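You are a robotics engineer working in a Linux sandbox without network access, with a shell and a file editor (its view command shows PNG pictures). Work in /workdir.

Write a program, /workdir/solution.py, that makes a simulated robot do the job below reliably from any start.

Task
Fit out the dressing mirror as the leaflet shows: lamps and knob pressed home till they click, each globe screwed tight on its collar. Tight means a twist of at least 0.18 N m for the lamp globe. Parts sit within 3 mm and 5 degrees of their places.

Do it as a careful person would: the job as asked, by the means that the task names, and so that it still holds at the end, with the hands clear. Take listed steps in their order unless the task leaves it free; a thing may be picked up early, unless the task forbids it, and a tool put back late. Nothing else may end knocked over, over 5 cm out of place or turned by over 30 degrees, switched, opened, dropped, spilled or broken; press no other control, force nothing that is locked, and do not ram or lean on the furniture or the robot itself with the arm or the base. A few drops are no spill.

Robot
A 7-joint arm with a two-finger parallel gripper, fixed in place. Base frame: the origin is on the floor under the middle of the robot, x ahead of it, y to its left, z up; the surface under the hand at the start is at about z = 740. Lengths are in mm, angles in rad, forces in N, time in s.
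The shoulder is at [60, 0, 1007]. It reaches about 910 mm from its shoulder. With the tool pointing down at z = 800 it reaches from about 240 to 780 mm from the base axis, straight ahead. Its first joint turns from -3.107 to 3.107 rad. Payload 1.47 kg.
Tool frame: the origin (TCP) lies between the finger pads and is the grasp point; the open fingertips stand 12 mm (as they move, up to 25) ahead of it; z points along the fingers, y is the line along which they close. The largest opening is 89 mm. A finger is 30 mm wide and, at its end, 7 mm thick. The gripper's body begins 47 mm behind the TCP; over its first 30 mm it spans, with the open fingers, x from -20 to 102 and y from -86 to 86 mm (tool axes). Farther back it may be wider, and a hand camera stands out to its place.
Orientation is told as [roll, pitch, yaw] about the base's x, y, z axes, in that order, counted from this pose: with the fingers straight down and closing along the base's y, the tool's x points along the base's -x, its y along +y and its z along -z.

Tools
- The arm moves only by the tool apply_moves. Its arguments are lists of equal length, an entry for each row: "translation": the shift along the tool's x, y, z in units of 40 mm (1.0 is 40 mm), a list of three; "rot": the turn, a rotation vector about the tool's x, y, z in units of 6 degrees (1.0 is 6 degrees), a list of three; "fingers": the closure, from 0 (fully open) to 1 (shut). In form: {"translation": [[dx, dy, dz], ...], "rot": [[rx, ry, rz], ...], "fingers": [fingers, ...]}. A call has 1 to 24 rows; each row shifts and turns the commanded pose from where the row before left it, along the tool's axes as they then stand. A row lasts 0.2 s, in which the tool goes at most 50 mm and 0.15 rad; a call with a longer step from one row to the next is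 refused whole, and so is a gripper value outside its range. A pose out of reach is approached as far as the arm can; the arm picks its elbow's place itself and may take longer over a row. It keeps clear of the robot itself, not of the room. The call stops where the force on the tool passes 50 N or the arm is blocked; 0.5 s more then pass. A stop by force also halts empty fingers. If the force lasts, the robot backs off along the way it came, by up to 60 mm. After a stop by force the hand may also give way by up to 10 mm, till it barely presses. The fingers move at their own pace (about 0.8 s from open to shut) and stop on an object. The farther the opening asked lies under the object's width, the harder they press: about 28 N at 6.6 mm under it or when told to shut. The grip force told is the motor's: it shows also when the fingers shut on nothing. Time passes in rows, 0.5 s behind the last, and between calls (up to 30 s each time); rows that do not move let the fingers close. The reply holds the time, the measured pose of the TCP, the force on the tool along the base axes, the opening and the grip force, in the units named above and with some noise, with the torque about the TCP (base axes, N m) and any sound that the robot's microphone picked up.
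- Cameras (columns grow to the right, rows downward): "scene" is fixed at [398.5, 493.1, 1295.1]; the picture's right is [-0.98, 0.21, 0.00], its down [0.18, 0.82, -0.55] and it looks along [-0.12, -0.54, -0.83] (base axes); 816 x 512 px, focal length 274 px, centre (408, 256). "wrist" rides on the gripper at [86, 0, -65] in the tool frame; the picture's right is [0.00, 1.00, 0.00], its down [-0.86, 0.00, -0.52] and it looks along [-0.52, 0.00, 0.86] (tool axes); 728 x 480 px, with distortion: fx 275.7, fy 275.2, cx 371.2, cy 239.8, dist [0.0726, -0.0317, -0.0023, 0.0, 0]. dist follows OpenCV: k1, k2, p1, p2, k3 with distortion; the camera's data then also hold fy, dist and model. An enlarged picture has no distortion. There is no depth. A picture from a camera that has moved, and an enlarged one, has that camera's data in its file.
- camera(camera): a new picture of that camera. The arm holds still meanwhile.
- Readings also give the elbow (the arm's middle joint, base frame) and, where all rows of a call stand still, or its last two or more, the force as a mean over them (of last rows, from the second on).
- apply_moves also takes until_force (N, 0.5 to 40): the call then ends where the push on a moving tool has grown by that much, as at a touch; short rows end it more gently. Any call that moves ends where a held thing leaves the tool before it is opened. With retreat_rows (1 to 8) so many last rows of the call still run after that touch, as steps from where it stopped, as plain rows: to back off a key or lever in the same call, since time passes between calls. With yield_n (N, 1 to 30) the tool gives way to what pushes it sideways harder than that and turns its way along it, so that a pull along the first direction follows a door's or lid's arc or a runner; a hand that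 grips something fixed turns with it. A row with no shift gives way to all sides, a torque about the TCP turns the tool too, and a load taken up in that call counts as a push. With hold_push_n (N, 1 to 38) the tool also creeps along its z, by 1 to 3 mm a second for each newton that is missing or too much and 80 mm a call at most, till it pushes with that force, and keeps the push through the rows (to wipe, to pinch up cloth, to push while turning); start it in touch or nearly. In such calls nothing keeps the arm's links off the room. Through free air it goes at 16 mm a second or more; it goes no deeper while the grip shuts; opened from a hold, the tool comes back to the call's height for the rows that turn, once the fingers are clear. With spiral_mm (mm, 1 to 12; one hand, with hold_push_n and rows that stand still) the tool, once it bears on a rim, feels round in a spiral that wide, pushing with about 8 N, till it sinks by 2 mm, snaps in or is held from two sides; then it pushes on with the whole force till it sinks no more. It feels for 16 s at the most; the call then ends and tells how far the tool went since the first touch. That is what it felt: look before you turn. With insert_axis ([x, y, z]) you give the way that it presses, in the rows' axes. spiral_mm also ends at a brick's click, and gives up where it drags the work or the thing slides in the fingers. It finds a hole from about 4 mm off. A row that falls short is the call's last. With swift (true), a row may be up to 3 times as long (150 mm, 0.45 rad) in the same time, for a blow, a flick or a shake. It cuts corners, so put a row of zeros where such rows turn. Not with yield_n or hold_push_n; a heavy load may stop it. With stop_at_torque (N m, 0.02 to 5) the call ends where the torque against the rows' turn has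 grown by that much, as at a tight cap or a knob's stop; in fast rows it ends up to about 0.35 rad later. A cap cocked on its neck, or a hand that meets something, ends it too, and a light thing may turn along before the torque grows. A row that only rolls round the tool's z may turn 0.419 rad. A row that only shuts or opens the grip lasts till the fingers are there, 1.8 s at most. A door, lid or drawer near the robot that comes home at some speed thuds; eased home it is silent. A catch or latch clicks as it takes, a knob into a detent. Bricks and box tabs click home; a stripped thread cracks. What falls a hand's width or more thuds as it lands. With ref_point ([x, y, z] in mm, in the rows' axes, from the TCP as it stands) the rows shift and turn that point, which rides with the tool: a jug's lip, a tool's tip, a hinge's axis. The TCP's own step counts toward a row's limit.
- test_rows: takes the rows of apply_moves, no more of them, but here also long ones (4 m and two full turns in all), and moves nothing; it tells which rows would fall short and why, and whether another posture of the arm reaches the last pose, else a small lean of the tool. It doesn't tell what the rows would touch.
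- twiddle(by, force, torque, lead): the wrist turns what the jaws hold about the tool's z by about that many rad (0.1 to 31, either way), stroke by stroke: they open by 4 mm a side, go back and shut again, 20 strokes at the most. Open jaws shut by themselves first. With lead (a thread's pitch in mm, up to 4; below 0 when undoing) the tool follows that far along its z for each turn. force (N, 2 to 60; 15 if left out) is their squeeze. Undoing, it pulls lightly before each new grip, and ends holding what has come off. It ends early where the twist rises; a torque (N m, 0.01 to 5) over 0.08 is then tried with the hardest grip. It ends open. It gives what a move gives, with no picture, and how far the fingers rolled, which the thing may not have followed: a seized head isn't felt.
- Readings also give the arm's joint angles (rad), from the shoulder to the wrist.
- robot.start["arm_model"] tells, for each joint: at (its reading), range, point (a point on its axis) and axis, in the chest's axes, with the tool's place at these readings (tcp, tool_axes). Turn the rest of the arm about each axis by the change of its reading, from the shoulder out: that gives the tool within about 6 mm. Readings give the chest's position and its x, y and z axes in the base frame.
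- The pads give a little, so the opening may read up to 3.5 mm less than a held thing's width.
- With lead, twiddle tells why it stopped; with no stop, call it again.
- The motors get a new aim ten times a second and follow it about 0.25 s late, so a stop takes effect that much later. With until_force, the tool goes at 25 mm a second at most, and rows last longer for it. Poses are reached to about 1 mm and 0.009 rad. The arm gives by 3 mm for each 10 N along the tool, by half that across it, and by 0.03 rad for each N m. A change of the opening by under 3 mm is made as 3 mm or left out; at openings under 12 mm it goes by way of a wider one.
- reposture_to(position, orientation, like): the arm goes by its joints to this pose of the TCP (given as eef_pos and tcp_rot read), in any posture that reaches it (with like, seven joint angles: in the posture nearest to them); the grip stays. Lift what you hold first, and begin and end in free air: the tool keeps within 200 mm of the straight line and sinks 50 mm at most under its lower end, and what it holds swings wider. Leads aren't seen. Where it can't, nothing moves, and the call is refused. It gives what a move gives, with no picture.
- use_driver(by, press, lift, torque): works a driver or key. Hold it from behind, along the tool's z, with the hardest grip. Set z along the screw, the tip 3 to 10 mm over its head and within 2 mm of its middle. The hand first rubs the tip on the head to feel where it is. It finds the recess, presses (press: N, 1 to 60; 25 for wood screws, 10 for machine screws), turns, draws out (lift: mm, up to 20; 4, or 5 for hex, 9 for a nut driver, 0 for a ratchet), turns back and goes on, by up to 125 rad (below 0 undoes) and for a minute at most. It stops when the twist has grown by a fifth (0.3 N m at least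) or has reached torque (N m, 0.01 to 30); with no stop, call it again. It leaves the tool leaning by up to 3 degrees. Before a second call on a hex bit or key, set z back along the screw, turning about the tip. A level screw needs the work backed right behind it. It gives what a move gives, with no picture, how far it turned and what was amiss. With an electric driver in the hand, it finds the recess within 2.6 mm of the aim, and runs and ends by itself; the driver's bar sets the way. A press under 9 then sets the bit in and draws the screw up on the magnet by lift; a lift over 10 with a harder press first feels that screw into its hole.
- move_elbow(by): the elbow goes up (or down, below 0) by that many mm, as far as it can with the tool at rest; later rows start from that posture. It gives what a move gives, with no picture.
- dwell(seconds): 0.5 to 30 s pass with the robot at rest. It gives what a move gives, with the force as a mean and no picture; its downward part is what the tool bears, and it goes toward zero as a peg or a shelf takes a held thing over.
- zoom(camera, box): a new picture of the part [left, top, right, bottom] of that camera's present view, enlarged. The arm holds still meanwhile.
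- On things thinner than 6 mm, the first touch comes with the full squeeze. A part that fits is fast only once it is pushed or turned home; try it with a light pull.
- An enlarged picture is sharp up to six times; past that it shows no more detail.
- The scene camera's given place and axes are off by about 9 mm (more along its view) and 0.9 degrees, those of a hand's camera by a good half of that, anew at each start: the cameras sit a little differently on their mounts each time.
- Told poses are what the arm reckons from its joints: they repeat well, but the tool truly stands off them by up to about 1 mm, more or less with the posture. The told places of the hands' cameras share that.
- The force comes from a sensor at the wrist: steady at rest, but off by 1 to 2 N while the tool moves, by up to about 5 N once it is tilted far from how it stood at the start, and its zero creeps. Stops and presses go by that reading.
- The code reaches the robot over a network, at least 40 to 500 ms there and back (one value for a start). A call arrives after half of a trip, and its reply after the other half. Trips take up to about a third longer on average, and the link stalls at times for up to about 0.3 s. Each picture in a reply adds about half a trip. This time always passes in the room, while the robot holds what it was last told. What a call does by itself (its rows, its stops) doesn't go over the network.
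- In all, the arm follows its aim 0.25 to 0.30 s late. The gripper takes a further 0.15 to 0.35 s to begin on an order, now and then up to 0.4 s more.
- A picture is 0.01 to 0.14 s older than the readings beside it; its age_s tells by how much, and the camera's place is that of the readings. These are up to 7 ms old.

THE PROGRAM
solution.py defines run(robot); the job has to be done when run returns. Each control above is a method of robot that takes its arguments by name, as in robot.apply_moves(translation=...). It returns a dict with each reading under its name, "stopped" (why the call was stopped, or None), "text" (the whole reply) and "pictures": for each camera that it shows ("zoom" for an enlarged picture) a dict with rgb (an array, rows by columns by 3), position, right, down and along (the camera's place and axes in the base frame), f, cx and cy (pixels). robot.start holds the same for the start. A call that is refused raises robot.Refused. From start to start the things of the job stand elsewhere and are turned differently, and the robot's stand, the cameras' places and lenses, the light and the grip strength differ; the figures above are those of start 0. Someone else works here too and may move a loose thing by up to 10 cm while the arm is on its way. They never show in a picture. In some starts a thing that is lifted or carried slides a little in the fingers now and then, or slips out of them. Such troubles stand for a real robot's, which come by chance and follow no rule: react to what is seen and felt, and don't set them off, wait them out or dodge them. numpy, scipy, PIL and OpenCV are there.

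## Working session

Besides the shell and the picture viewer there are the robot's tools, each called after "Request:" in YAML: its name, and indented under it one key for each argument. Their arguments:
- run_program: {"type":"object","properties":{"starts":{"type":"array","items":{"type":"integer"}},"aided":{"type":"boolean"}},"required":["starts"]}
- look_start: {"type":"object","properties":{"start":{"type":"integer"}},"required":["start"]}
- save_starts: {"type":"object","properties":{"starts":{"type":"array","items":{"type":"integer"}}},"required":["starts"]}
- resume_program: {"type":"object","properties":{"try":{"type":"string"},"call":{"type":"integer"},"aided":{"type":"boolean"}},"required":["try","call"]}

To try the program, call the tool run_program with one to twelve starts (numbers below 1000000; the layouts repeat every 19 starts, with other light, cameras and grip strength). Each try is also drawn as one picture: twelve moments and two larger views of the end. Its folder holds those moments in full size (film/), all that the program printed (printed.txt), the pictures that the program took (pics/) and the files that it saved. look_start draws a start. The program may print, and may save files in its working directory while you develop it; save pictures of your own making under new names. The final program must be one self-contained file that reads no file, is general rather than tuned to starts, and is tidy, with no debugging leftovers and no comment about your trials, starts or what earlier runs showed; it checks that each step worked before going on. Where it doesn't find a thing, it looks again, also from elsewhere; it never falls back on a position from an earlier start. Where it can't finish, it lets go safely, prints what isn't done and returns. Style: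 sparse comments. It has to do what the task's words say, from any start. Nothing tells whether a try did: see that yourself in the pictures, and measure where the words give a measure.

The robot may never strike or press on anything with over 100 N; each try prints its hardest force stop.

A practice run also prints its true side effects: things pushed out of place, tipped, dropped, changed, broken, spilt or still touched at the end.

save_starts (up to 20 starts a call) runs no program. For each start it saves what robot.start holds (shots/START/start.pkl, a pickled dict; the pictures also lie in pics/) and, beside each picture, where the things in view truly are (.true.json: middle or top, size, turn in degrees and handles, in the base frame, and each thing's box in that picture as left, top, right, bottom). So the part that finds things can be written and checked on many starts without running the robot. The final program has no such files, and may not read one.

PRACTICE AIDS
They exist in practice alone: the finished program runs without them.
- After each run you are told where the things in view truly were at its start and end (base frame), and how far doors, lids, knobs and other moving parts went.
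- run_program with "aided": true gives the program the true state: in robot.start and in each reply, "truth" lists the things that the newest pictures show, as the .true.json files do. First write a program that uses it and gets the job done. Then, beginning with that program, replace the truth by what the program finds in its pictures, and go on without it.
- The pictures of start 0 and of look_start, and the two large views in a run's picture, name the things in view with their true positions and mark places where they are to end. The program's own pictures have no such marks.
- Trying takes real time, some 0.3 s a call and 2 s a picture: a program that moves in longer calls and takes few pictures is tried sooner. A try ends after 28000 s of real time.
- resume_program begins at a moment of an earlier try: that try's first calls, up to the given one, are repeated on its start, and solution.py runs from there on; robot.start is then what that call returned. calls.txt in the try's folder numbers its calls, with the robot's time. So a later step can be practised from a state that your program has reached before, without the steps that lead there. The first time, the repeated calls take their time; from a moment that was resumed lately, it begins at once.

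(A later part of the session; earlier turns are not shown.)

Request:
run_program:
  starts: [100,101,102,103,104,105,106,107,108,109,110,111]
  aided: false

```text
start 100: the program ran to its end; ended at 1534 s after 620 calls; force stops 0; side effects: none; picture: runs/049_start100/film.png
truly, at the start (base frame, mm): mirror frame middle [553.0, 62.0, 763.0], turned -90.0 degrees; lamp collar middle [478.0, 450.0, 752.0], turned -137.0 degrees; lamp collar middle [531.0, 256.0, 752.0], turned -53.0 degrees; lamp collar middle [465.0, 287.0, 752.0], turned -90.0 degrees; lamp collar middle [389.0, 441.0, 752.0], turned 158.0 degrees; lamp collar middle [397.0, 355.0, 752.0], turned -90.0 degrees; lamp collar middle [350.0, 296.0, 749.0], turned -157.0 degrees; warm lamp capsule middle [612.0, 447.0, 756.0], turned 174.0 degrees; lamp globe middle [405.0, -136.0, 773.0], turned 110.0 degrees; daylight lamp capsule middle [675.0, 426.0, 748.0], turned 1.0 degrees; lamp globe middle [369.0, -283.0, 773.0], turned -106.0 degrees; warm lamp capsule middle [680.0, 257.0, 748.0], turned -36.0 degrees; lamp globe middle [490.0, -163.0, 773.0], turned -90.0 degrees; warm lamp capsule middle [349.0, 393.0, 751.0], turned 132.0 degrees; lamp globe middle [481.0, -454.0, 763.0], turned 12.0 degrees; daylight lamp capsule middle [530.0, 420.0, 768.0], turned -90.0 degrees
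truly, at the end (base frame, mm): mirror frame middle [553.0, 63.0, 763.0], turned -90.0 degrees; lamp collar middle [475.0, 178.0, 772.0], turned 22.0 degrees; lamp collar middle [553.0, -52.0, 772.0], turned -28.0 degrees; lamp collar middle [553.0, 179.0, 772.0], turned -121.0 degrees; lamp collar middle [634.0, 177.0, 772.0], turned -147.0 degrees; lamp collar middle [633.0, -53.0, 772.0], turned 45.0 degrees; lamp collar middle [472.0, -52.0, 772.0], turned 165.0 degrees; warm lamp capsule middle [632.0, -53.0, 793.0], turned 116.0 degrees; lamp globe middle [632.0, -53.0, 801.0], turned 142.0 degrees; daylight lamp capsule middle [554.0, 178.0, 793.0], turned 86.0 degrees; lamp globe middle [634.0, 177.0, 801.0], turned 153.0 degrees; warm lamp capsule middle [474.0, 178.0, 793.0], turned 105.0 degrees; lamp globe middle [474.0, 178.0, 801.0], turned -72.0 degrees; warm lamp capsule middle [472.0, -52.0, 793.0], turned 116.0 degrees; lamp globe middle [552.0, -52.0, 801.0], turned 32.0 degrees; daylight lamp capsule middle [552.0, -52.0, 793.0], turned 140.0 degrees
Trying again: the collar does not show under the hand
The mirror is fitted out.

start 101: the program ran to its end; ended at 1755 s after 671 calls; force stops 0; side effects: none; picture: runs/049_start101/film.png
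truly, at the start (base frame, mm): mirror frame middle [445.0, 389.0, 763.0], turned -43.0 degrees; lamp collar middle [194.0, 555.0, 752.0], turned -16.0 degrees; lamp collar middle [148.0, 508.0, 752.0], turned 21.0 degrees; lamp collar middle [264.0, 493.0, 752.0], turned 122.0 degrees; lamp collar middle [91.0, 534.0, 752.0], turned -41.0 degrees; lamp collar middle [156.0, 676.0, 749.0], turned 22.0 degrees; lamp collar middle [222.0, 434.0, 752.0], turned 46.0 degrees; warm lamp capsule middle [263.0, 696.0, 748.0], turned 50.0 degrees; lamp globe middle [486.0, 96.0, 773.0], turned 92.0 degrees; daylight lamp capsule middle [301.0, 730.0, 748.0], turned -57.0 degrees; lamp globe middle [569.0, 20.0, 773.0], turned -118.0 degrees; warm lamp capsule middle [388.0, 624.0, 748.0], turned 93.0 degrees; lamp globe middle [560.0, 175.0, 773.0], turned -35.0 degrees; warm lamp capsule middle [244.0, 603.0, 756.0], turned -124.0 degrees; lamp globe middle [773.0, 45.0, 764.0], turned -136.0 degrees; daylight lamp capsule middle [197.0, 721.0, 751.0], turned 90.0 degrees
truly, at the end (base frame, mm): mirror frame middle [444.0, 389.0, 763.0], turned -42.0 degrees; lamp collar middle [583.0, 370.0, 772.0], turned 134.0 degrees; lamp collar middle [475.0, 253.0, 772.0], turned -78.0 degrees; lamp collar middle [306.0, 408.0, 772.0], turned 132.0 degrees; lamp collar middle [359.0, 466.0, 772.0], turned 63.0 degrees; lamp collar middle [413.0, 525.0, 772.0], turned -161.0 degrees; lamp collar middle [530.0, 311.0, 772.0], turned -83.0 degrees; warm lamp capsule middle [413.0, 525.0, 793.0], turned 96.0 degrees; lamp globe middle [529.0, 311.0, 801.0], turned -179.0 degrees; daylight lamp capsule middle [359.0, 466.0, 793.0], turned 168.0 degrees; lamp globe middle [583.0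, 370.0, 801.0], turned 16.0 degrees; warm lamp capsule middle [305.0, 407.0, 793.0], turned 152.0 degrees; lamp globe middle [305.0, 407.0, 801.0], turned 50.0 degrees; warm lamp capsule middle [583.0, 370.0, 793.0], turned 75.0 degrees; lamp globe middle [359.0, 466.0, 801.0], turned -174.0 degrees; daylight lamp capsule middle [529.0, 311.0, 793.0], turned -169.0 degrees
Trying again: the globe does not show under the hand
The mirror is fitted out.

start 102: the program ran to its end; ended at 1753 s after 669 calls; force stops 0; side effects: none; picture: runs/049_start102/film.png
truly, at the start (base frame, mm): mirror frame middle [431.0, 453.0, 763.0], turned -45.0 degrees; lamp collar middle [131.0, 677.0, 752.0], turned -53.0 degrees; lamp collar middle [204.0, 791.0, 748.0], turned 142.0 degrees; lamp collar middle [258.0, 552.0, 750.0], turned 38.0 degrees; lamp collar middle [77.0, 637.0, 752.0], turned -53.0 degrees; lamp collar middle [77.0, 570.0, 750.0], turned 128.0 degrees; lamp collar middle [198.0, 533.0, 752.0], turned 135.0 degrees; warm lamp capsule middle [327.0, 635.0, 756.0], turned 152.0 degrees; lamp globe middle [477.0, 224.0, 773.0], turned 50.0 degrees; daylight lamp capsule middle [334.0, 745.0, 748.0], turned 69.0 degrees; lamp globe middle [648.0, -20.0, 764.0], turned 137.0 degrees; warm lamp capsule middle [310.0, 730.0, 748.0], turned 7.0 degrees; lamp globe middle [574.0, 254.0, 773.0], turned -53.0 degrees; warm lamp capsule middle [157.0, 730.0, 756.0], turned -84.0 degrees; lamp globe middle [686.0, 140.0, 773.0], turned -65.0 degrees; daylight lamp capsule middle [244.0, 662.0, 756.0], turned -169.0 degrees
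truly, at the end (base frame, mm): mirror frame middle [431.0, 452.0, 763.0], turned -46.0 degrees; lamp collar middle [569.0, 426.0, 772.0], turned 37.0 degrees; lamp collar middle [351.0, 535.0, 772.0], turned -12.0 degrees; lamp collar middle [512.0, 370.0, 772.0], turned -88.0 degrees; lamp collar middle [294.0, 478.0, 772.0], turned 23.0 degrees; lamp collar middle [408.0, 591.0, 772.0], turned -149.0 degrees; lamp collar middle [455.0, 314.0, 772.0], turned -149.0 degrees; warm lamp capsule middle [455.0, 314.0, 793.0], turned 162.0 degrees; lamp globe middle [455.0, 314.0, 801.0], turned 144.0 degrees; daylight lamp capsule middle [350.0, 534.0, 793.0], turned -178.0 degrees; lamp globe middle [350.0, 534.0, 801.0], turned -91.0 degrees; warm lamp capsule middle [408.0, 590.0, 793.0], turned 154.0 degrees; lamp globe middle [293.0, 478.0, 801.0], turned 93.0 degrees; lamp globe middle [408.0, 590.0, 801.0], turned -13.0 degrees; daylight lamp capsule middle [512.0, 370.0, 793.0], turned 105.0 degrees; lamp globe middle [512.0, 370.0, 801.0], turned 110.0 degrees
Trying again: the fingers missed the warm
The mirror is fitted out.

start 103: the program ran to its end; ended at 1599 s after 607 calls; force stops 1, the hardest at 50 N; side effects: none; picture: runs/049_start103/film.png
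truly, at the start (base frame, mm): mirror frame middle [464.0, 401.0, 763.0], turned -44.0 degrees; lamp collar middle [148.0, 634.0, 752.0], turned 17.0 degrees; lamp collar middle [219.0, 580.0, 752.0], turned -45.0 degrees; lamp collar middle [267.0, 532.0, 752.0], turned -45.0 degrees; lamp collar middle [59.0, 582.0, 744.0], turned -25.0 degrees; lamp collar middle [133.0, 505.0, 749.0], turned 0.0 degrees; lamp collar middle [223.0, 434.0, 749.0], turned -102.0 degrees; warm lamp capsule middle [410.0, 596.0, 748.0], turned 10.0 degrees; lamp globe middle [555.0, 127.0, 773.0], turned 174.0 degrees; daylight lamp capsule middle [350.0, 697.0, 748.0], turned 34.0 degrees; lamp globe middle [597.0, 46.0, 773.0], turned 130.0 degrees; warm lamp capsule middle [255.0, 775.0, 748.0], turned 41.0 degrees; lamp globe middle [594.0, 210.0, 773.0], turned -45.0 degrees; warm lamp capsule middle [180.0, 537.0, 756.0], turned 138.0 degrees; lamp globe middle [787.0, 40.0, 764.0], turned 168.0 degrees; daylight lamp capsule middle [270.0, 647.0, 756.0], turned 69.0 degrees
truly, at the end (base frame, mm): mirror frame middle [464.0, 401.0, 763.0], turned -44.0 degrees; lamp collar middle [437.0, 539.0, 772.0], turned -38.0 degrees; lamp collar middle [601.0, 378.0, 772.0], turned -150.0 degrees; lamp collar middle [325.0, 424.0, 772.0], turned 45.0 degrees; lamp collar middle [546.0, 320.0, 772.0], turned -115.0 degrees; lamp collar middle [490.0, 263.0, 772.0], turned 31.0 degrees; lamp collar middle [381.0, 482.0, 772.0], turned -112.0 degrees; warm lamp capsule middle [437.0, 538.0, 793.0], turned 68.0 degrees; lamp globe middle [602.0, 378.0, 801.0], turned 166.0 degrees; daylight lamp capsule middle [546.0, 321.0, 793.0], turned 132.0 degrees; lamp globe middle [546.0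, 321.0, 801.0], turned 98.0 degrees; warm lamp capsule middle [602.0, 378.0, 793.0], turned -172.0 degrees; lamp globe middle [325.0, 424.0, 801.0], turned 26.0 degrees; warm lamp capsule middle [490.0, 263.0, 793.0], turned 140.0 degrees; lamp globe middle [381.0, 481.0, 801.0], turned 6.0 degrees; daylight lamp capsule middle [381.0, 481.0, 793.0], turned 153.0 degrees
Trying again: there is no room to take the collar
The mirror is fitted out.

start 104: the program ran to its end; ended at 1439 s after 567 calls; force stops 0; side effects: none; picture: runs/049_start104/film.png
truly, at the start (base frame, mm): mirror frame middle [382.0, 409.0, 763.0], turned 43.0 degrees; lamp collar middle [97.0, 685.0, 749.0], turned -94.0 degrees; lamp collar middle [148.0, 580.0, 752.0], turned -45.0 degrees; lamp collar middle [197.0, 532.0, 752.0], turned -45.0 degrees; lamp collar middle [33.0, 608.0, 752.0], turned 38.0 degrees; lamp collar middle [64.0, 516.0, 750.0], turned 169.0 degrees; lamp collar middle [140.0, 429.0, 749.0], turned 150.0 degrees; warm lamp capsule middle [257.0, 746.0, 748.0], turned -2.0 degrees; lamp globe middle [447.0, 175.0, 773.0], turned 162.0 degrees; daylight lamp capsule middle [210.0, 765.0, 748.0], turned 144.0 degrees; lamp globe middle [519.0, 49.0, 773.0], turned -64.0 degrees; warm lamp capsule middle [316.0, 652.0, 748.0], turned -42.0 degrees; lamp globe middle [532.0, 214.0, 773.0], turned -58.0 degrees; warm lamp capsule middle [86.0, 574.0, 756.0], turned -28.0 degrees; lamp globe middle [597.0, 108.0, 773.0], turned -58.0 degrees; daylight lamp capsule middle [240.0, 608.0, 756.0], turned -62.0 degrees
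truly, at the end (base frame, mm): mirror frame middle [382.0, 409.0, 763.0], turned 43.0 degrees; lamp collar middle [298.0, 331.0, 772.0], turned -2.0 degrees; lamp collar middle [411.0, 546.0, 772.0], turned 109.0 degrees; lamp collar middle [353.0, 271.0, 772.0], turned 75.0 degrees; lamp collar middle [243.0, 389.0, 772.0], turned 171.0 degrees; lamp collar middle [466.0, 488.0, 772.0], turned -84.0 degrees; lamp collar middle [520.0, 429.0, 772.0], turned -16.0 degrees; warm lamp capsule middle [243.0, 389.0, 793.0], turned 42.0 degrees; lamp globe middle [466.0, 488.0, 801.0], turned -106.0 degrees; daylight lamp capsule middle [466.0, 488.0, 793.0], turned -145.0 degrees; lamp globe middle [298.0, 330.0, 801.0], turned -11.0 degrees; warm lamp capsule middle [353.0, 272.0, 793.0], turned -42.0 degrees; lamp globe middle [243.0, 389.0, 801.0], turned -50.0 degrees; warm lamp capsule middle [520.0, 429.0, 793.0], turned 171.0 degrees; lamp globe middle [353.0, 272.0, 801.0], turned -22.0 degrees; daylight lamp capsule middle [298.0, 330.0, 793.0], turned -11.0 degrees
The mirror is fitted out.

start 105: the program ran to its end; ended at 1484 s after 568 calls; force stops 0; side effects: none; picture: runs/049_start105/film.png
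truly, at the start (base frame, mm): mirror frame middle [467.0, 417.0, 763.0], turned -45.0 degrees; lamp collar middle [154.0, 632.0, 752.0], turned 79.0 degrees; lamp collar middle [219.0, 580.0, 752.0], turned -45.0 degrees; lamp collar middle [275.0, 513.0, 752.0], turned -141.0 degrees; lamp collar middle [123.0, 580.0, 752.0], turned -45.0 degrees; lamp collar middle [172.0, 487.0, 752.0], turned 53.0 degrees; lamp collar middle [361.0, 578.0, 752.0], turned -166.0 degrees; warm lamp capsule middle [299.0, 789.0, 748.0], turned 38.0 degrees; lamp globe middle [512.0, 149.0, 773.0], turned -5.0 degrees; daylight lamp capsule middle [406.0, 629.0, 748.0], turned -59.0 degrees; lamp globe middle [634.0, 48.0, 773.0], turned 7.0 degrees; warm lamp capsule middle [382.0, 663.0, 748.0], turned 153.0 degrees; lamp globe middle [580.0, 232.0, 773.0], turned -28.0 degrees; warm lamp capsule middle [211.0, 696.0, 756.0], turned -117.0 degrees; lamp globe middle [661.0, 133.0, 773.0], turned -149.0 degrees; daylight lamp capsule middle [39.0, 596.0, 748.0], turned -14.0 degrees
truly, at the end (base frame, mm): mirror frame middle [466.0, 417.0, 763.0], turned -45.0 degrees; lamp collar middle [492.0, 279.0, 772.0], turned -111.0 degrees; lamp collar middle [547.0, 336.0, 772.0], turned -36.0 degrees; lamp collar middle [328.0, 442.0, 772.0], turned 4.0 degrees; lamp collar middle [442.0, 555.0, 772.0], turned -101.0 degrees; lamp collar middle [605.0, 393.0, 772.0], turned -107.0 degrees; lamp collar middle [384.0, 498.0, 772.0], turned 102.0 degrees; warm lamp capsule middle [442.0, 555.0, 793.0], turned 133.0 degrees; lamp globe middle [548.0, 336.0, 801.0], turned 123.0 degrees; daylight lamp capsule middle [385.0, 498.0, 793.0], turned -172.0 degrees; lamp globe middle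 [442.0, 555.0, 801.0], turned -112.0 degrees; warm lamp capsule middle [604.0, 392.0, 793.0], turned -168.0 degrees; lamp globe middle [491.0, 279.0, 801.0], turned 107.0 degrees; warm lamp capsule middle [328.0, 442.0, 793.0], turned 125.0 degrees; lamp globe middle [604.0, 392.0, 801.0], turned -143.0 degrees; daylight lamp capsule middle [548.0, 336.0, 793.0], turned -34.0 degrees
The mirror is fitted out.

start 106: the program ran to its end; ended at 1687 s after 665 calls; force stops 0; side effects: none; picture: runs/049_start106/film.png
truly, at the start (base frame, mm): mirror frame middle [431.0, 382.0, 763.0], turned -45.0 degrees; lamp collar middle [112.0, 623.0, 750.0], turned 150.0 degrees; lamp collar middle [195.0, 553.0, 752.0], turned 80.0 degrees; lamp collar middle [232.0, 496.0, 752.0], turned -45.0 degrees; lamp collar middle [88.0, 544.0, 752.0], turned -45.0 degrees; lamp collar middle [136.0, 496.0, 752.0], turned -45.0 degrees; lamp collar middle [184.0, 448.0, 752.0], turned -45.0 degrees; warm lamp capsule middle [229.0, 734.0, 748.0], turned 8.0 degrees; lamp globe middle [514.0, 90.0, 773.0], turned 128.0 degrees; daylight lamp capsule middle [345.0, 565.0, 756.0], turned 124.0 degrees; lamp globe middle [662.0, -76.0, 764.0], turned -35.0 degrees; warm lamp capsule middle [279.0, 649.0, 756.0], turned -105.0 degrees; lamp globe middle [547.0, 218.0, 773.0], turned -162.0 degrees; warm lamp capsule middle [256.0, 439.0, 748.0], turned -18.0 degrees; lamp globe middle [746.0, 4.0, 764.0], turned -76.0 degrees; daylight lamp capsule middle [158.0, 694.0, 748.0], turned 151.0 degrees
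truly, at the end (base frame, mm): mirror frame middle [431.0, 382.0, 763.0], turned -45.0 degrees; lamp collar middle [349.0, 463.0, 772.0], turned -27.0 degrees; lamp collar middle [292.0, 407.0, 772.0], turned 170.0 degrees; lamp collar middle [569.0, 358.0, 772.0], turned -130.0 degrees; lamp collar middle [455.0, 244.0, 772.0], turned 5.0 degrees; lamp collar middle [513.0, 301.0, 772.0], turned -177.0 degrees; lamp collar middle [407.0, 520.0, 772.0], turned 105.0 degrees; warm lamp capsule middle [293.0, 407.0, 793.0], turned 124.0 degrees; lamp globe middle [406.0, 520.0, 801.0], turned -24.0 degrees; daylight lamp capsule middle [349.0, 463.0, 793.0], turned 125.0 degrees; lamp globe middle [349.0, 463.0, 801.0], turned -162.0 degrees; warm lamp capsule middle [456.0, 244.0, 793.0], turned 143.0 degrees; lamp globe middle [293.0, 407.0, 801.0], turned 79.0 degrees; warm lamp capsule middle [406.0, 520.0, 793.0], turned -175.0 degrees; lamp globe middle [512.0, 301.0, 801.0], turned -28.0 degrees; daylight lamp capsule middle [512.0, 301.0, 793.0], turned 57.0 degrees
The mirror is fitted out.

start 107: the program ran to its end; ended at 1703 s after 649 calls; force stops 0; side effects: none; picture: runs/049_start107/film.png
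truly, at the start (base frame, mm): mirror frame middle [465.0, 402.0, 763.0], turned -38.0 degrees; lamp collar middle [171.0, 628.0, 752.0], turned -45.0 degrees; lamp collar middle [219.0, 580.0, 752.0], turned -45.0 degrees; lamp collar middle [185.0, 707.0, 749.0], turned 73.0 degrees; lamp collar middle [123.0, 580.0, 752.0], turned -45.0 degrees; lamp collar middle [171.0, 532.0, 752.0], turned -45.0 degrees; lamp collar middle [219.0, 484.0, 752.0], turned -45.0 degrees; warm lamp capsule middle [406.0, 682.0, 748.0], turned -79.0 degrees; lamp globe middle [518.0, 158.0, 773.0], turned -49.0 degrees; daylight lamp capsule middle [304.0, 725.0, 751.0], turned 90.0 degrees; lamp globe middle [633.0, 86.0, 773.0], turned -45.0 degrees; warm lamp capsule middle [290.0, 775.0, 748.0], turned -116.0 degrees; lamp globe middle [603.0, 231.0, 773.0], turned -45.0 degrees; warm lamp capsule middle [360.0, 531.0, 748.0], turned -54.0 degrees; lamp globe middle [691.0, 144.0, 773.0], turned -45.0 degrees; daylight lamp capsule middle [356.0, 598.0, 756.0], turned 93.0 degrees
truly, at the end (base frame, mm): mirror frame middle [464.0, 402.0, 763.0], turned -38.0 degrees; lamp collar middle [505.0, 268.0, 772.0], turned -125.0 degrees; lamp collar middle [554.0, 331.0, 772.0], turned -83.0 degrees; lamp collar middle [374.0, 472.0, 772.0], turned -139.0 degrees; lamp collar middle [324.0, 410.0, 772.0], turned -64.0 degrees; lamp collar middle [604.0, 394.0, 772.0], turned -105.0 degrees; lamp collar middle [422.0, 535.0, 772.0], turned 62.0 degrees; warm lamp capsule middle [603.0, 394.0, 793.0], turned 79.0 degrees; lamp globe middle [603.0, 394.0, 801.0], turned 160.0 degrees; daylight lamp capsule middle [554.0, 331.0, 793.0], turned 169.0 degrees; lamp globe middle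 [554.0, 331.0, 801.0], turned -151.0 degrees; warm lamp capsule middle [324.0, 410.0, 793.0], turned 165.0 degrees; lamp globe middle [324.0, 410.0, 801.0], turned -41.0 degrees; warm lamp capsule middle [422.0, 535.0, 793.0], turned -71.0 degrees; lamp globe middle [505.0, 268.0, 801.0], turned 35.0 degrees; daylight lamp capsule middle [373.0, 473.0, 793.0], turned 146.0 degrees
Trying again: the warm does not show under the hand
The mirror is fitted out.

start 108: the program ran to its end; ended at 1526 s after 604 calls; force stops 0; side effects: none; picture: runs/049_start108/film.png
truly, at the start (base frame, mm): mirror frame middle [444.0, 461.0, 763.0], turned -46.0 degrees; lamp collar middle [132.0, 719.0, 749.0], turned 25.0 degrees; lamp collar middle [184.0, 615.0, 752.0], turned -45.0 degrees; lamp collar middle [232.0, 567.0, 752.0], turned -45.0 degrees; lamp collar middle [100.0, 641.0, 752.0], turned -121.0 degrees; lamp collar middle [127.0, 549.0, 752.0], turned -135.0 degrees; lamp collar middle [182.0, 492.0, 752.0], turned 105.0 degrees; lamp globe middle [560.0, 159.0, 773.0], turned -114.0 degrees; daylight lamp capsule middle [365.0, 625.0, 748.0], turned -136.0 degrees; lamp globe middle [619.0, 101.0, 773.0], turned -84.0 degrees; warm lamp capsule middle [350.0, 699.0, 748.0], turned 126.0 degrees; lamp globe middle [541.0, 248.0, 773.0], turned -39.0 degrees; warm lamp capsule middle [247.0, 671.0, 756.0], turned -148.0 degrees; lamp globe middle [609.0, 207.0, 773.0], turned -135.0 degrees; daylight lamp capsule middle [290.0, 555.0, 751.0], turned -103.0 degrees; lamp globe middle [617.0, 292.0, 773.0], turned 163.0 degrees
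truly, at the end (base frame, mm): mirror frame middle [443.0, 460.0, 763.0], turned -46.0 degrees; lamp collar middle [363.0, 543.0, 772.0], turned -86.0 degrees; lamp collar middle [523.0, 378.0, 772.0], turned 10.0 degrees; lamp collar middle [582.0, 434.0, 772.0], turned -165.0 degrees; lamp collar middle [421.0, 599.0, 772.0], turned 92.0 degrees; lamp collar middle [467.0, 322.0, 772.0], turned -89.0 degrees; lamp collar middle [307.0, 487.0, 772.0], turned -85.0 degrees; warm lamp capsule middle [581.0, 434.0, 793.0], turned 103.0 degrees; lamp globe middle [363.0, 543.0, 801.0], turned -30.0 degrees; daylight lamp capsule middle [524.0, 378.0, 793.0], turned 102.0 degrees; lamp globe middle [524.0, 378.0, 801.0], turned -14.0 degrees; warm lamp capsule middle [306.0, 487.0, 793.0], turned 118.0 degrees; lamp globe middle [306.0, 487.0, 801.0], turned 61.0 degrees; warm lamp capsule middle [466.0, 322.0, 793.0], turned -176.0 degrees; lamp globe middle [466.0, 322.0, 801.0], turned -59.0 degrees; daylight lamp capsule middle [363.0, 543.0, 793.0], turned -173.0 degrees
Trying again: the collar does not show under the hand
Trying again: the collar is not where it was
The mirror is fitted out.

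start 109: the program ran to its end; ended at 1521 s after 554 calls; force stops 0; side effects: none; picture: runs/049_start109/film.png
truly, at the start (base frame, mm): mirror frame middle [368.0, 448.0, 763.0], turned -45.0 degrees; lamp collar middle [36.0, 667.0, 752.0], turned 43.0 degrees; lamp collar middle [144.0, 797.0, 749.0], turned -42.0 degrees; lamp collar middle [96.0, 748.0, 750.0], turned -136.0 degrees; lamp collar middle [13.0, 616.0, 752.0], turned -46.0 degrees; lamp collar middle [128.0, 600.0, 752.0], turned 32.0 degrees; lamp collar middle [144.0, 521.0, 752.0], turned 80.0 degrees; warm lamp capsule middle [166.0, 732.0, 756.0], turned 148.0 degrees; lamp globe middle [435.0, 131.0, 773.0], turned -99.0 degrees; daylight lamp capsule middle [258.0, 776.0, 748.0], turned -108.0 degrees; lamp globe middle [559.0, 80.0, 773.0], turned 1.0 degrees; warm lamp capsule middle [334.0, 698.0, 748.0], turned 106.0 degrees; lamp globe middle [505.0, 209.0, 773.0], turned -34.0 degrees; warm lamp capsule middle [226.0, 555.0, 748.0], turned -127.0 degrees; lamp globe middle [631.0, 180.0, 773.0], turned 139.0 degrees; daylight lamp capsule middle [210.0, 647.0, 756.0], turned 153.0 degrees
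truly, at the end (base frame, mm): mirror frame middle [367.0, 447.0, 763.0], turned -45.0 degrees; lamp collar middle [505.0, 423.0, 772.0], turned 148.0 degrees; lamp collar middle [449.0, 367.0, 772.0], turned 21.0 degrees; lamp collar middle [286.0, 527.0, 772.0], turned -46.0 degrees; lamp collar middle [230.0, 471.0, 772.0], turned 129.0 degrees; lamp collar middle [393.0, 309.0, 772.0], turned 146.0 degrees; lamp collar middle [342.0, 584.0, 772.0], turned -111.0 degrees; warm lamp capsule middle [342.0, 585.0, 793.0], turned -160.0 degrees; lamp globe middle [449.0, 366.0, 801.0], turned -9.0 degrees; daylight lamp capsule middle [285.0, 528.0, 793.0], turned 180.0 degrees; lamp globe middle [285.0, 528.0, 801.0], turned 132.0 degrees; warm lamp capsule middle [505.0, 423.0, 793.0], turned 146.0 degrees; lamp globe middle [229.0, 471.0, 801.0], turned 93.0 degrees; warm lamp capsule middle [392.0, 309.0, 793.0], turned 121.0 degrees; lamp globe middle [505.0, 423.0, 801.0], turned -55.0 degrees; daylight lamp capsule middle [449.0, 366.0, 793.0], turned 153.0 degrees
The mirror is fitted out.

start 110: the program ran to its end; ended at 1664 s after 714 calls; force stops 0; side effects: none; picture: runs/049_start110/film.png
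truly, at the start (base frame, mm): mirror frame middle [431.0, 453.0, 763.0], turned -45.0 degrees; lamp collar middle [130.0, 675.0, 752.0], turned -39.0 degrees; lamp collar middle [184.0, 633.0, 752.0], turned -39.0 degrees; lamp collar middle [212.0, 577.0, 752.0], turned -146.0 degrees; lamp collar middle [68.0, 618.0, 752.0], turned -8.0 degrees; lamp collar middle [123.0, 561.0, 752.0], turned -1.0 degrees; lamp collar middle [179.0, 514.0, 752.0], turned 27.0 degrees; warm lamp capsule middle [350.0, 719.0, 748.0], turned 64.0 degrees; lamp globe middle [483.0, 174.0, 773.0], turned 134.0 degrees; daylight lamp capsule middle [285.0, 699.0, 756.0], turned -78.0 degrees; lamp globe middle [573.0, 105.0, 773.0], turned -37.0 degrees; warm lamp capsule middle [307.0, 791.0, 748.0], turned -16.0 degrees; lamp globe middle [547.0, 222.0, 773.0], turned -137.0 degrees; warm lamp capsule middle [334.0, 622.0, 748.0], turned -17.0 degrees; lamp globe middle [689.0, 163.0, 773.0], turned -67.0 degrees; daylight lamp capsule middle [156.0, 711.0, 756.0], turned 23.0 degrees
truly, at the end (base frame, mm): mirror frame middle [423.0, 483.0, 763.0], turned -47.0 degrees; lamp collar middle [345.0, 567.0, 772.0], turned 79.0 degrees; lamp collar middle [502.0, 400.0, 772.0], turned -95.0 degrees; lamp collar middle [403.0, 622.0, 772.0], turned 78.0 degrees; lamp collar middle [444.0, 345.0, 772.0], turned 146.0 degrees; lamp collar middle [287.0, 512.0, 772.0], turned 112.0 degrees; lamp collar middle [561.0, 454.0, 772.0], turned -145.0 degrees; warm lamp capsule middle [561.0, 454.0, 793.0], turned 163.0 degrees; lamp globe middle [502.0, 400.0, 801.0], turned -108.0 degrees; daylight lamp capsule middle [344.0, 567.0, 793.0], turned 158.0 degrees; lamp globe middle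 [344.0, 567.0, 801.0], turned -24.0 degrees; warm lamp capsule middle [403.0, 622.0, 793.0], turned 136.0 degrees; lamp globe middle [403.0, 622.0, 801.0], turned -99.0 degrees; warm lamp capsule middle [286.0, 512.0, 793.0], turned -172.0 degrees; lamp globe middle [561.0, 454.0, 801.0], turned -100.0 degrees; daylight lamp capsule middle [502.0, 400.0, 793.0], turned 166.0 degrees
Trying again: the arm was stopped on its way
Trying again: the knob slipped from the fingers
Trying again: the knob does not sit well in the hand
Trying again: the frame has moved
The mirror is fitted out.

start 111: the program ran to its end; ended at 1508 s after 605 calls; force stops 0; side effects: none; picture: runs/049_start111/film.png
truly, at the start (base frame, mm): mirror frame middle [361.0, 453.0, 763.0], turned -45.0 degrees; lamp collar middle [166.0, 702.0, 752.0], turned 122.0 degrees; lamp collar middle [113.0, 615.0, 752.0], turned -45.0 degrees; lamp collar middle [173.0, 598.0, 752.0], turned 40.0 degrees; lamp collar middle [-9.0, 617.0, 752.0], turned -163.0 degrees; lamp collar middle [65.0, 567.0, 752.0], turned -45.0 degrees; lamp collar middle [109.0, 529.0, 752.0], turned 156.0 degrees; warm lamp capsule middle [316.0, 661.0, 748.0], turned 103.0 degrees; lamp globe middle [425.0, 192.0, 773.0], turned -66.0 degrees; daylight lamp capsule middle [263.0, 741.0, 748.0], turned -161.0 degrees; lamp globe middle [482.0, 123.0, 773.0], turned 47.0 degrees; warm lamp capsule middle [159.0, 798.0, 748.0], turned -54.0 degrees; lamp globe middle [512.0, 236.0, 773.0], turned 123.0 degrees; warm lamp capsule middle [246.0, 572.0, 748.0], turned 101.0 degrees; lamp globe middle [738.0, 156.0, 765.0], turned 55.0 degrees; daylight lamp capsule middle [131.0, 737.0,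 756.0], turned -140.0 degrees
truly, at the end (base frame, mm): mirror frame middle [360.0, 452.0, 763.0], turned -45.0 degrees; lamp collar middle [278.0, 534.0, 772.0], turned 142.0 degrees; lamp collar middle [222.0, 477.0, 772.0], turned 139.0 degrees; lamp collar middle [441.0, 371.0, 772.0], turned -71.0 degrees; lamp collar middle [385.0, 315.0, 772.0], turned 22.0 degrees; lamp collar middle [498.0, 427.0, 772.0], turned -31.0 degrees; lamp collar middle [336.0, 591.0, 772.0], turned -59.0 degrees; warm lamp capsule middle [222.0, 477.0, 793.0], turned 117.0 degrees; lamp globe middle [335.0, 590.0, 801.0], turned -1.0 degrees; daylight lamp capsule middle [279.0, 534.0, 793.0], turned -177.0 degrees; lamp globe middle [441.0, 371.0, 801.0], turned 77.0 degrees; warm lamp capsule middle [497.0, 427.0, 793.0], turned 145.0 degrees; lamp globe middle [497.0, 427.0, 801.0], turned -137.0 degrees; warm lamp capsule middle [335.0, 590.0, 793.0], turned -4.0 degrees; lamp globe middle [279.0, 534.0, 801.0], turned 4.0 degrees; daylight lamp capsule middle [441.0, 371.0, 793.0], turned 145.0 degrees
The mirror is fitted out.
```

```bash
cd /workdir && ls runs/049_start110 runs/049_start110/film && cat runs/049_start110/printed.txt && tail -130 runs/049_start110/calls.txt | cut -c1-200
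```

```text
runs/049_start110:
calls.txt
film
film.png
pics
printed.txt
solution.py

runs/049_start110/film:
00_0s.png
01_30s.png
02_96s.png
03_145s.png
04_214s.png
05_303s.png
06_469s.png
07_644s.png
08_1020s.png
09_1251s.png
10_1495s.png
11_1664s.png
Trying again: the arm was stopped on its way
Trying again: the knob slipped from the fingers
Trying again: the knob does not sit well in the hand
Trying again: the frame has moved
The mirror is fitted out.
585 1479.8 s zoom
586 1482.1 s apply_moves
587 1483.9 s reposture_to
588 1484.7 s apply_moves
589 1484.7 s zoom
590 1486.1 s apply_moves
591 1489.1 s apply_moves
592 1490.3 s apply_moves
593 1491.5 s apply_moves
594 1493.2 s apply_moves
595 1493.3 s zoom
596 1494.6 s reposture_to
597 1497.7 s apply_moves
598 1498.7 s apply_moves
599 1499.7 s apply_moves
600 1501.7 s reposture_to
601 1501.8 s zoom
602 1504.5 s apply_moves
603 1506.3 s reposture_to
604 1507.1 s apply_moves
605 1507.2 s zoom
606 1508.6 s apply_moves
607 1511.5 s apply_moves
608 1512.9 s apply_moves
609 1514.1 s apply_moves
610 1515.9 s apply_moves
611 1516.0 s zoom
612 1517.2 s reposture_to
613 1520.4 s apply_moves
614 1521.6 s apply_moves
615 1522.5 s apply_moves
616 1523.6 s apply_moves
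617 1525.5 s reposture_to
618 1525.5 s zoom
619 1528.2 s apply_moves
620 1530.0 s reposture_to
621 1530.7 s apply_moves
622 1530.8 s zoom
623 1532.4 s apply_moves
624 1535.3 s apply_moves
625 1536.5 s apply_moves
626 1537.7 s apply_moves
627 1540.7 s reposture_to
628 1540.8 s zoom
629 1542.0 s reposture_to
630 1545.2 s apply_moves
631 1546.4 s apply_moves
632 1547.3 s apply_moves
633 1549.3 s reposture_to
634 1549.3 s zoom
635 1552.0 s apply_moves
636 1553.7 s reposture_to
637 1554.5 s apply_moves
638 1554.6 s zoom
639 1556.0 s apply_moves
640 1559.0 s apply_moves
641 1560.3 s apply_moves
642 1561.5 s apply_moves
643 1564.0 s reposture_to
644 1564.0 s zoom
645 1565.3 s reposture_to
646 1568.4 s apply_moves
647 1569.6 s apply_moves
648 1570.7 s apply_moves
649 1573.0 s reposture_to
650 1573.0 s zoom
651 1575.8 s apply_moves
652 1579.3 s reposture_to
653 1580.1 s apply_moves
654 1580.2 s zoom
655 1581.7 s apply_moves
656 1584.7 s apply_moves
657 1586.1 s apply_moves
658 1587.2 s apply_moves
659 1589.5 s reposture_to
660 1590.7 s reposture_to
661 1591.8 s reposture_to
662 1592.9 s reposture_to
663 1594.0 s reposture_to
664 1594.1 s zoom
665 1595.1 s camera
666 1598.4 s reposture_to
667 1598.5 s zoom
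668 1601.4 s reposture_to
669 1601.5 s zoom
670 1605.0 s reposture_to
671 1606.8 s reposture_to
672 1608.7 s reposture_to
673 1608.7 s zoom
674 1610.4 s reposture_to
675 1611.4 s reposture_to
676 1612.7 s reposture_to
677 1614.6 s reposture_to
678 1614.6 s zoom
679 1615.9 s reposture_to
680 1619.1 s apply_moves
681 1620.3 s apply_moves
682 1621.2 s apply_moves
683 1622.3 s apply_moves
684 1624.2 s reposture_to
685 1624.2 s zoom
686 1627.1 s apply_moves
687 1628.5 s reposture_to
688 1628.5 s zoom
689 1630.0 s apply_moves
690 1633.0 s apply_moves
691 1634.3 s apply_moves
692 1635.7 s apply_moves
693 1637.4 s reposture_to
694 1639.0 s reposture_to
695 1639.1 s zoom
696 1640.1 s reposture_to
697 1642.1 s apply_moves
698 1645.1 s apply_moves
699 1646.2 s apply_moves
700 1647.2 s apply_moves
701 1647.3 s zoom
702 1649.0 s apply_moves
703 1651.0 s reposture_to
704 1651.8 s apply_moves
705 1653.0 s apply_moves
706 1654.0 s apply_moves
707 1655.1 s apply_moves
708 1656.3 s apply_moves
709 1657.6 s apply_moves
710 1658.8 s apply_moves
711 1660.0 s apply_moves
712 1662.0 s apply_moves
713 1662.9 s apply_moves
714 1663.9 s apply_moves
```

View /workdir/runs/049_start110/film.png

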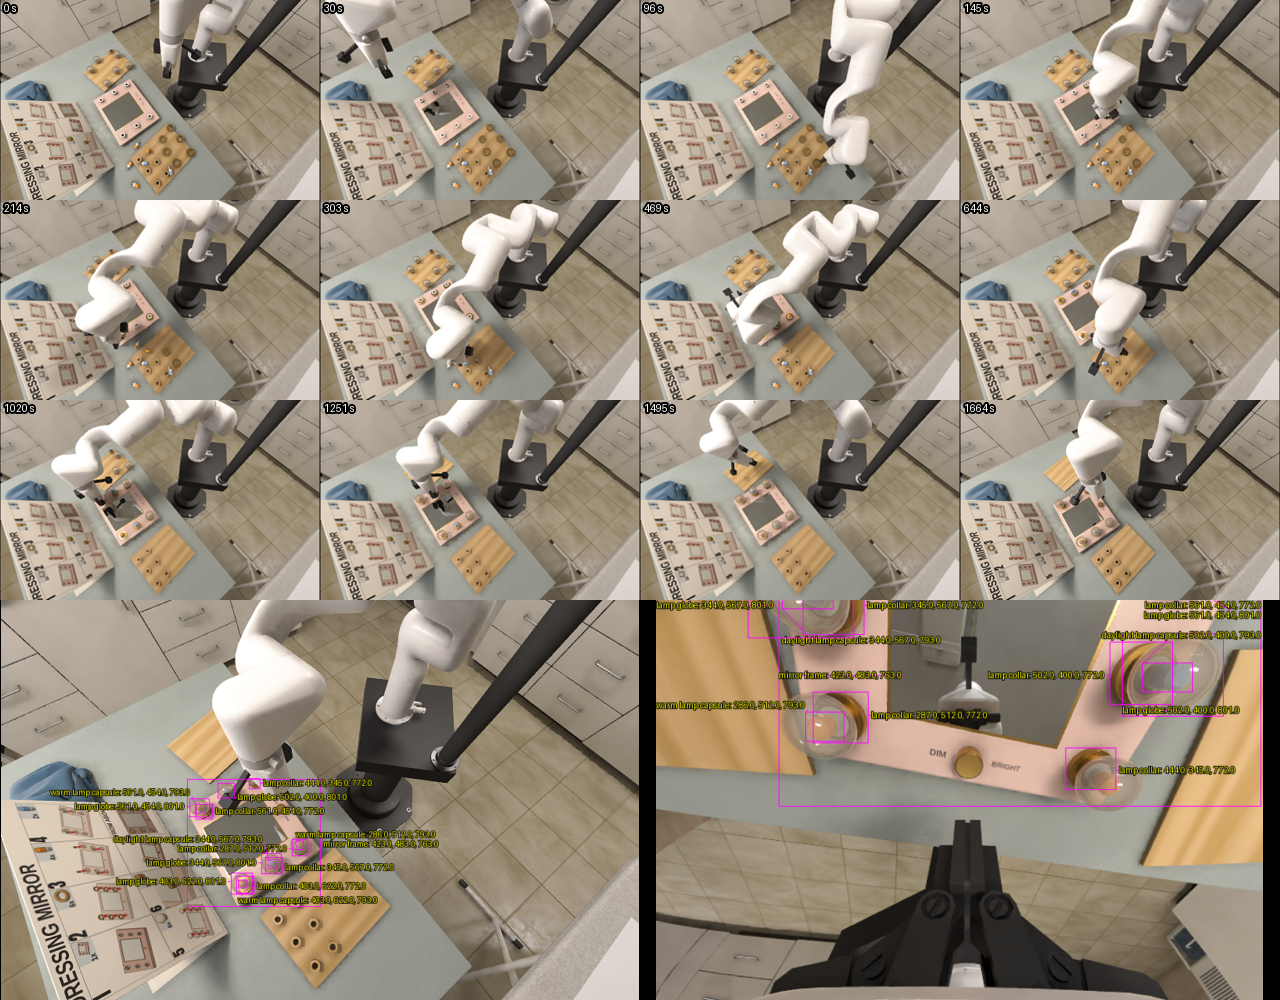

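```bash
cd /workdir && ls runs/049_start110/pics | grep png | tail -60 | tr '\n' ' '; echo; sed -n 520,590p runs/049_start110/calls.txt | tr '\n' ';'; echo; grep -v -E "^[0-9]+ [0-9.]+ s [a-z_]+$" runs/049_start110/calls.txt | head; grep -n "stopped on its way" -B25 -A8 solution.py
```

```text
465_zoom.png 471_zoom.png 480_zoom.png 482_zoom.png 486_zoom.png 492_zoom.png 501_zoom.png 503_zoom.png 507_zoom.png 513_zoom.png 525_zoom.png 527_zoom.png 531_zoom.png 538_zoom.png 539_scene.png 541_zoom.png 543_zoom.png 553_zoom.png 555_zoom.png 559_zoom.png 565_zoom.png 575_zoom.png 577_zoom.png 581_zoom.png 588_zoom.png 598_zoom.png 600_zoom.png 603_zoom.png 610_scene.png 612_zoom.png 614_zoom.png 616_zoom.png 618_zoom.png 620_zoom.png 624_zoom.png 630_zoom.png 636_zoom.png 640_zoom.png 646_zoom.png 653_zoom.png 657_zoom.png 663_zoom.png 670_zoom.png 674_zoom.png 680_zoom.png 686_zoom.png 690_zoom.png 696_zoom.png 702_zoom.png 707_zoom.png 717_zoom.png 718_scene.png 720_zoom.png 722_zoom.png 726_zoom.png 731_zoom.png 738_zoom.png 741_zoom.png 748_zoom.png 754_zoom.png 
520 1191.7 s apply_moves;521 1251.4 s twiddle;522 1276.3 s twiddle;523 1277.6 s apply_moves;524 1278.6 s apply_moves;525 1278.7 s zoom;526 1281.3 s reposture_to;527 1281.3 s zoom;528 1286.0 s apply_moves;529 1287.5 s reposture_to;530 1288.3 s apply_moves;531 1288.3 s zoom;532 1289.8 s apply_moves;533 1292.8 s apply_moves;534 1294.5 s apply_moves;535 1295.6 s apply_moves;536 1297.0 s reposture_to;537 1299.0 s reposture_to;538 1299.1 s zoom;539 1300.9 s apply_moves;540 1303.5 s apply_moves;541 1306.3 s apply_moves;542 1307.1 s apply_moves;543 1374.3 s twiddle;544 1396.2 s twiddle;545 1397.0 s apply_moves;546 1398.1 s apply_moves;547 1398.2 s zoom;548 1401.5 s reposture_to;549 1401.6 s zoom;550 1406.6 s apply_moves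;551 1408.9 s reposture_to;552 1408.9 s zoom;553 1410.5 s apply_moves;554 1413.5 s apply_moves;555 1414.9 s apply_moves;556 1416.2 s apply_moves;557 1417.8 s reposture_to;558 1418.6 s apply_moves;559 1418.7 s camera;560 1421.5 s reposture_to;561 1421.5 s zoom;562 1424.6 s reposture_to;563 1424.7 s zoom;564 1427.9 s reposture_to;565 1428.0 s zoom;566 1431.0 s reposture_to;567 1431.1 s zoom;568 1454.5 s reposture_to;569 1454.6 s zoom;570 1457.3 s apply_moves;571 1460.2 s reposture_to;572 1461.0 s apply_moves;573 1461.0 s zoom;574 1462.4 s apply_moves;575 1465.4 s apply_moves;576 1466.6 s apply_moves;577 1467.8 s apply_moves;578 1471.2 s reposture_to;579 1471.2 s zoom;580 1472.4 s reposture_to;581 1475.6 s apply_moves;582 1476.8 s apply_moves;583 1477.8 s apply_moves;584 1479.7 s reposture_to;585 1479.8 s zoom;586 1482.1 s apply_moves;587 1483.9 s reposture_to;588 1484.7 s apply_moves;589 1484.7 s zoom;590 1486.1 s apply_moves;
185-        return False
186-
187-    def grip(self, opening):
188-        self.move(self.aim[0], opening=opening)
189-
190-    def route(self, start, end, clear, stride, depth=0):
191-        """Postures to pass through so that the tool keeps near the straight line and `clear` holds."""
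192-        shares = np.linspace(0, 1, 13)[:, None]
193-        poses = [self.forward(q)[:2] for q in start + shares * (end - start)]
194-        path = np.array([p for p, _ in poses])
195-        line = path[0] + shares * (path[-1] - path[0])
196-        free = all(clear(p, R) for p, R in poses[1:-1])
197-        straight = path[:, 2].min() > line[:, 2].min() - 25 and norm(path - line).max() < 130
198-        if depth > 2 or (free and straight and np.abs(end - start).max() < stride):
199-            return [end]
200-        q = (start + end) / 2
201-        q[1] -= 0.0 if free else 0.1
202-        return self.route(start, q, clear, stride, depth + 1) + self.route(q, end, clear, stride, depth + 1)
203-
204-    def jump(self, p, R, q):
205-        angles = Rotation.from_matrix(R @ DOWN).as_euler("xyz")
206-        told = p + self.mount[6] * UP
207-        reply = self.read(self.robot.reposture_to(position=told.tolist(), orientation=angles.tolist(), like=q.tolist()))
208-        if reply["stopped"]:
209-            self.aim = self.p, self.R
210:            raise Setback("the arm was stopped on its way")
211-        self.aim = p, R
212-
213-    def fly(self, p, R, clear):
214-        """Goes by the joints to a pose in free air."""
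215-        Q, cost = postures(p, R)
216-        for stride in (2.8, 1.2, 1.2, 0.8) if len(Q) else ():
217-            q = Q[np.argmin(cost + 0.03 * ((Q - self.q) ** 2).sum(1))]
218-            try:
```

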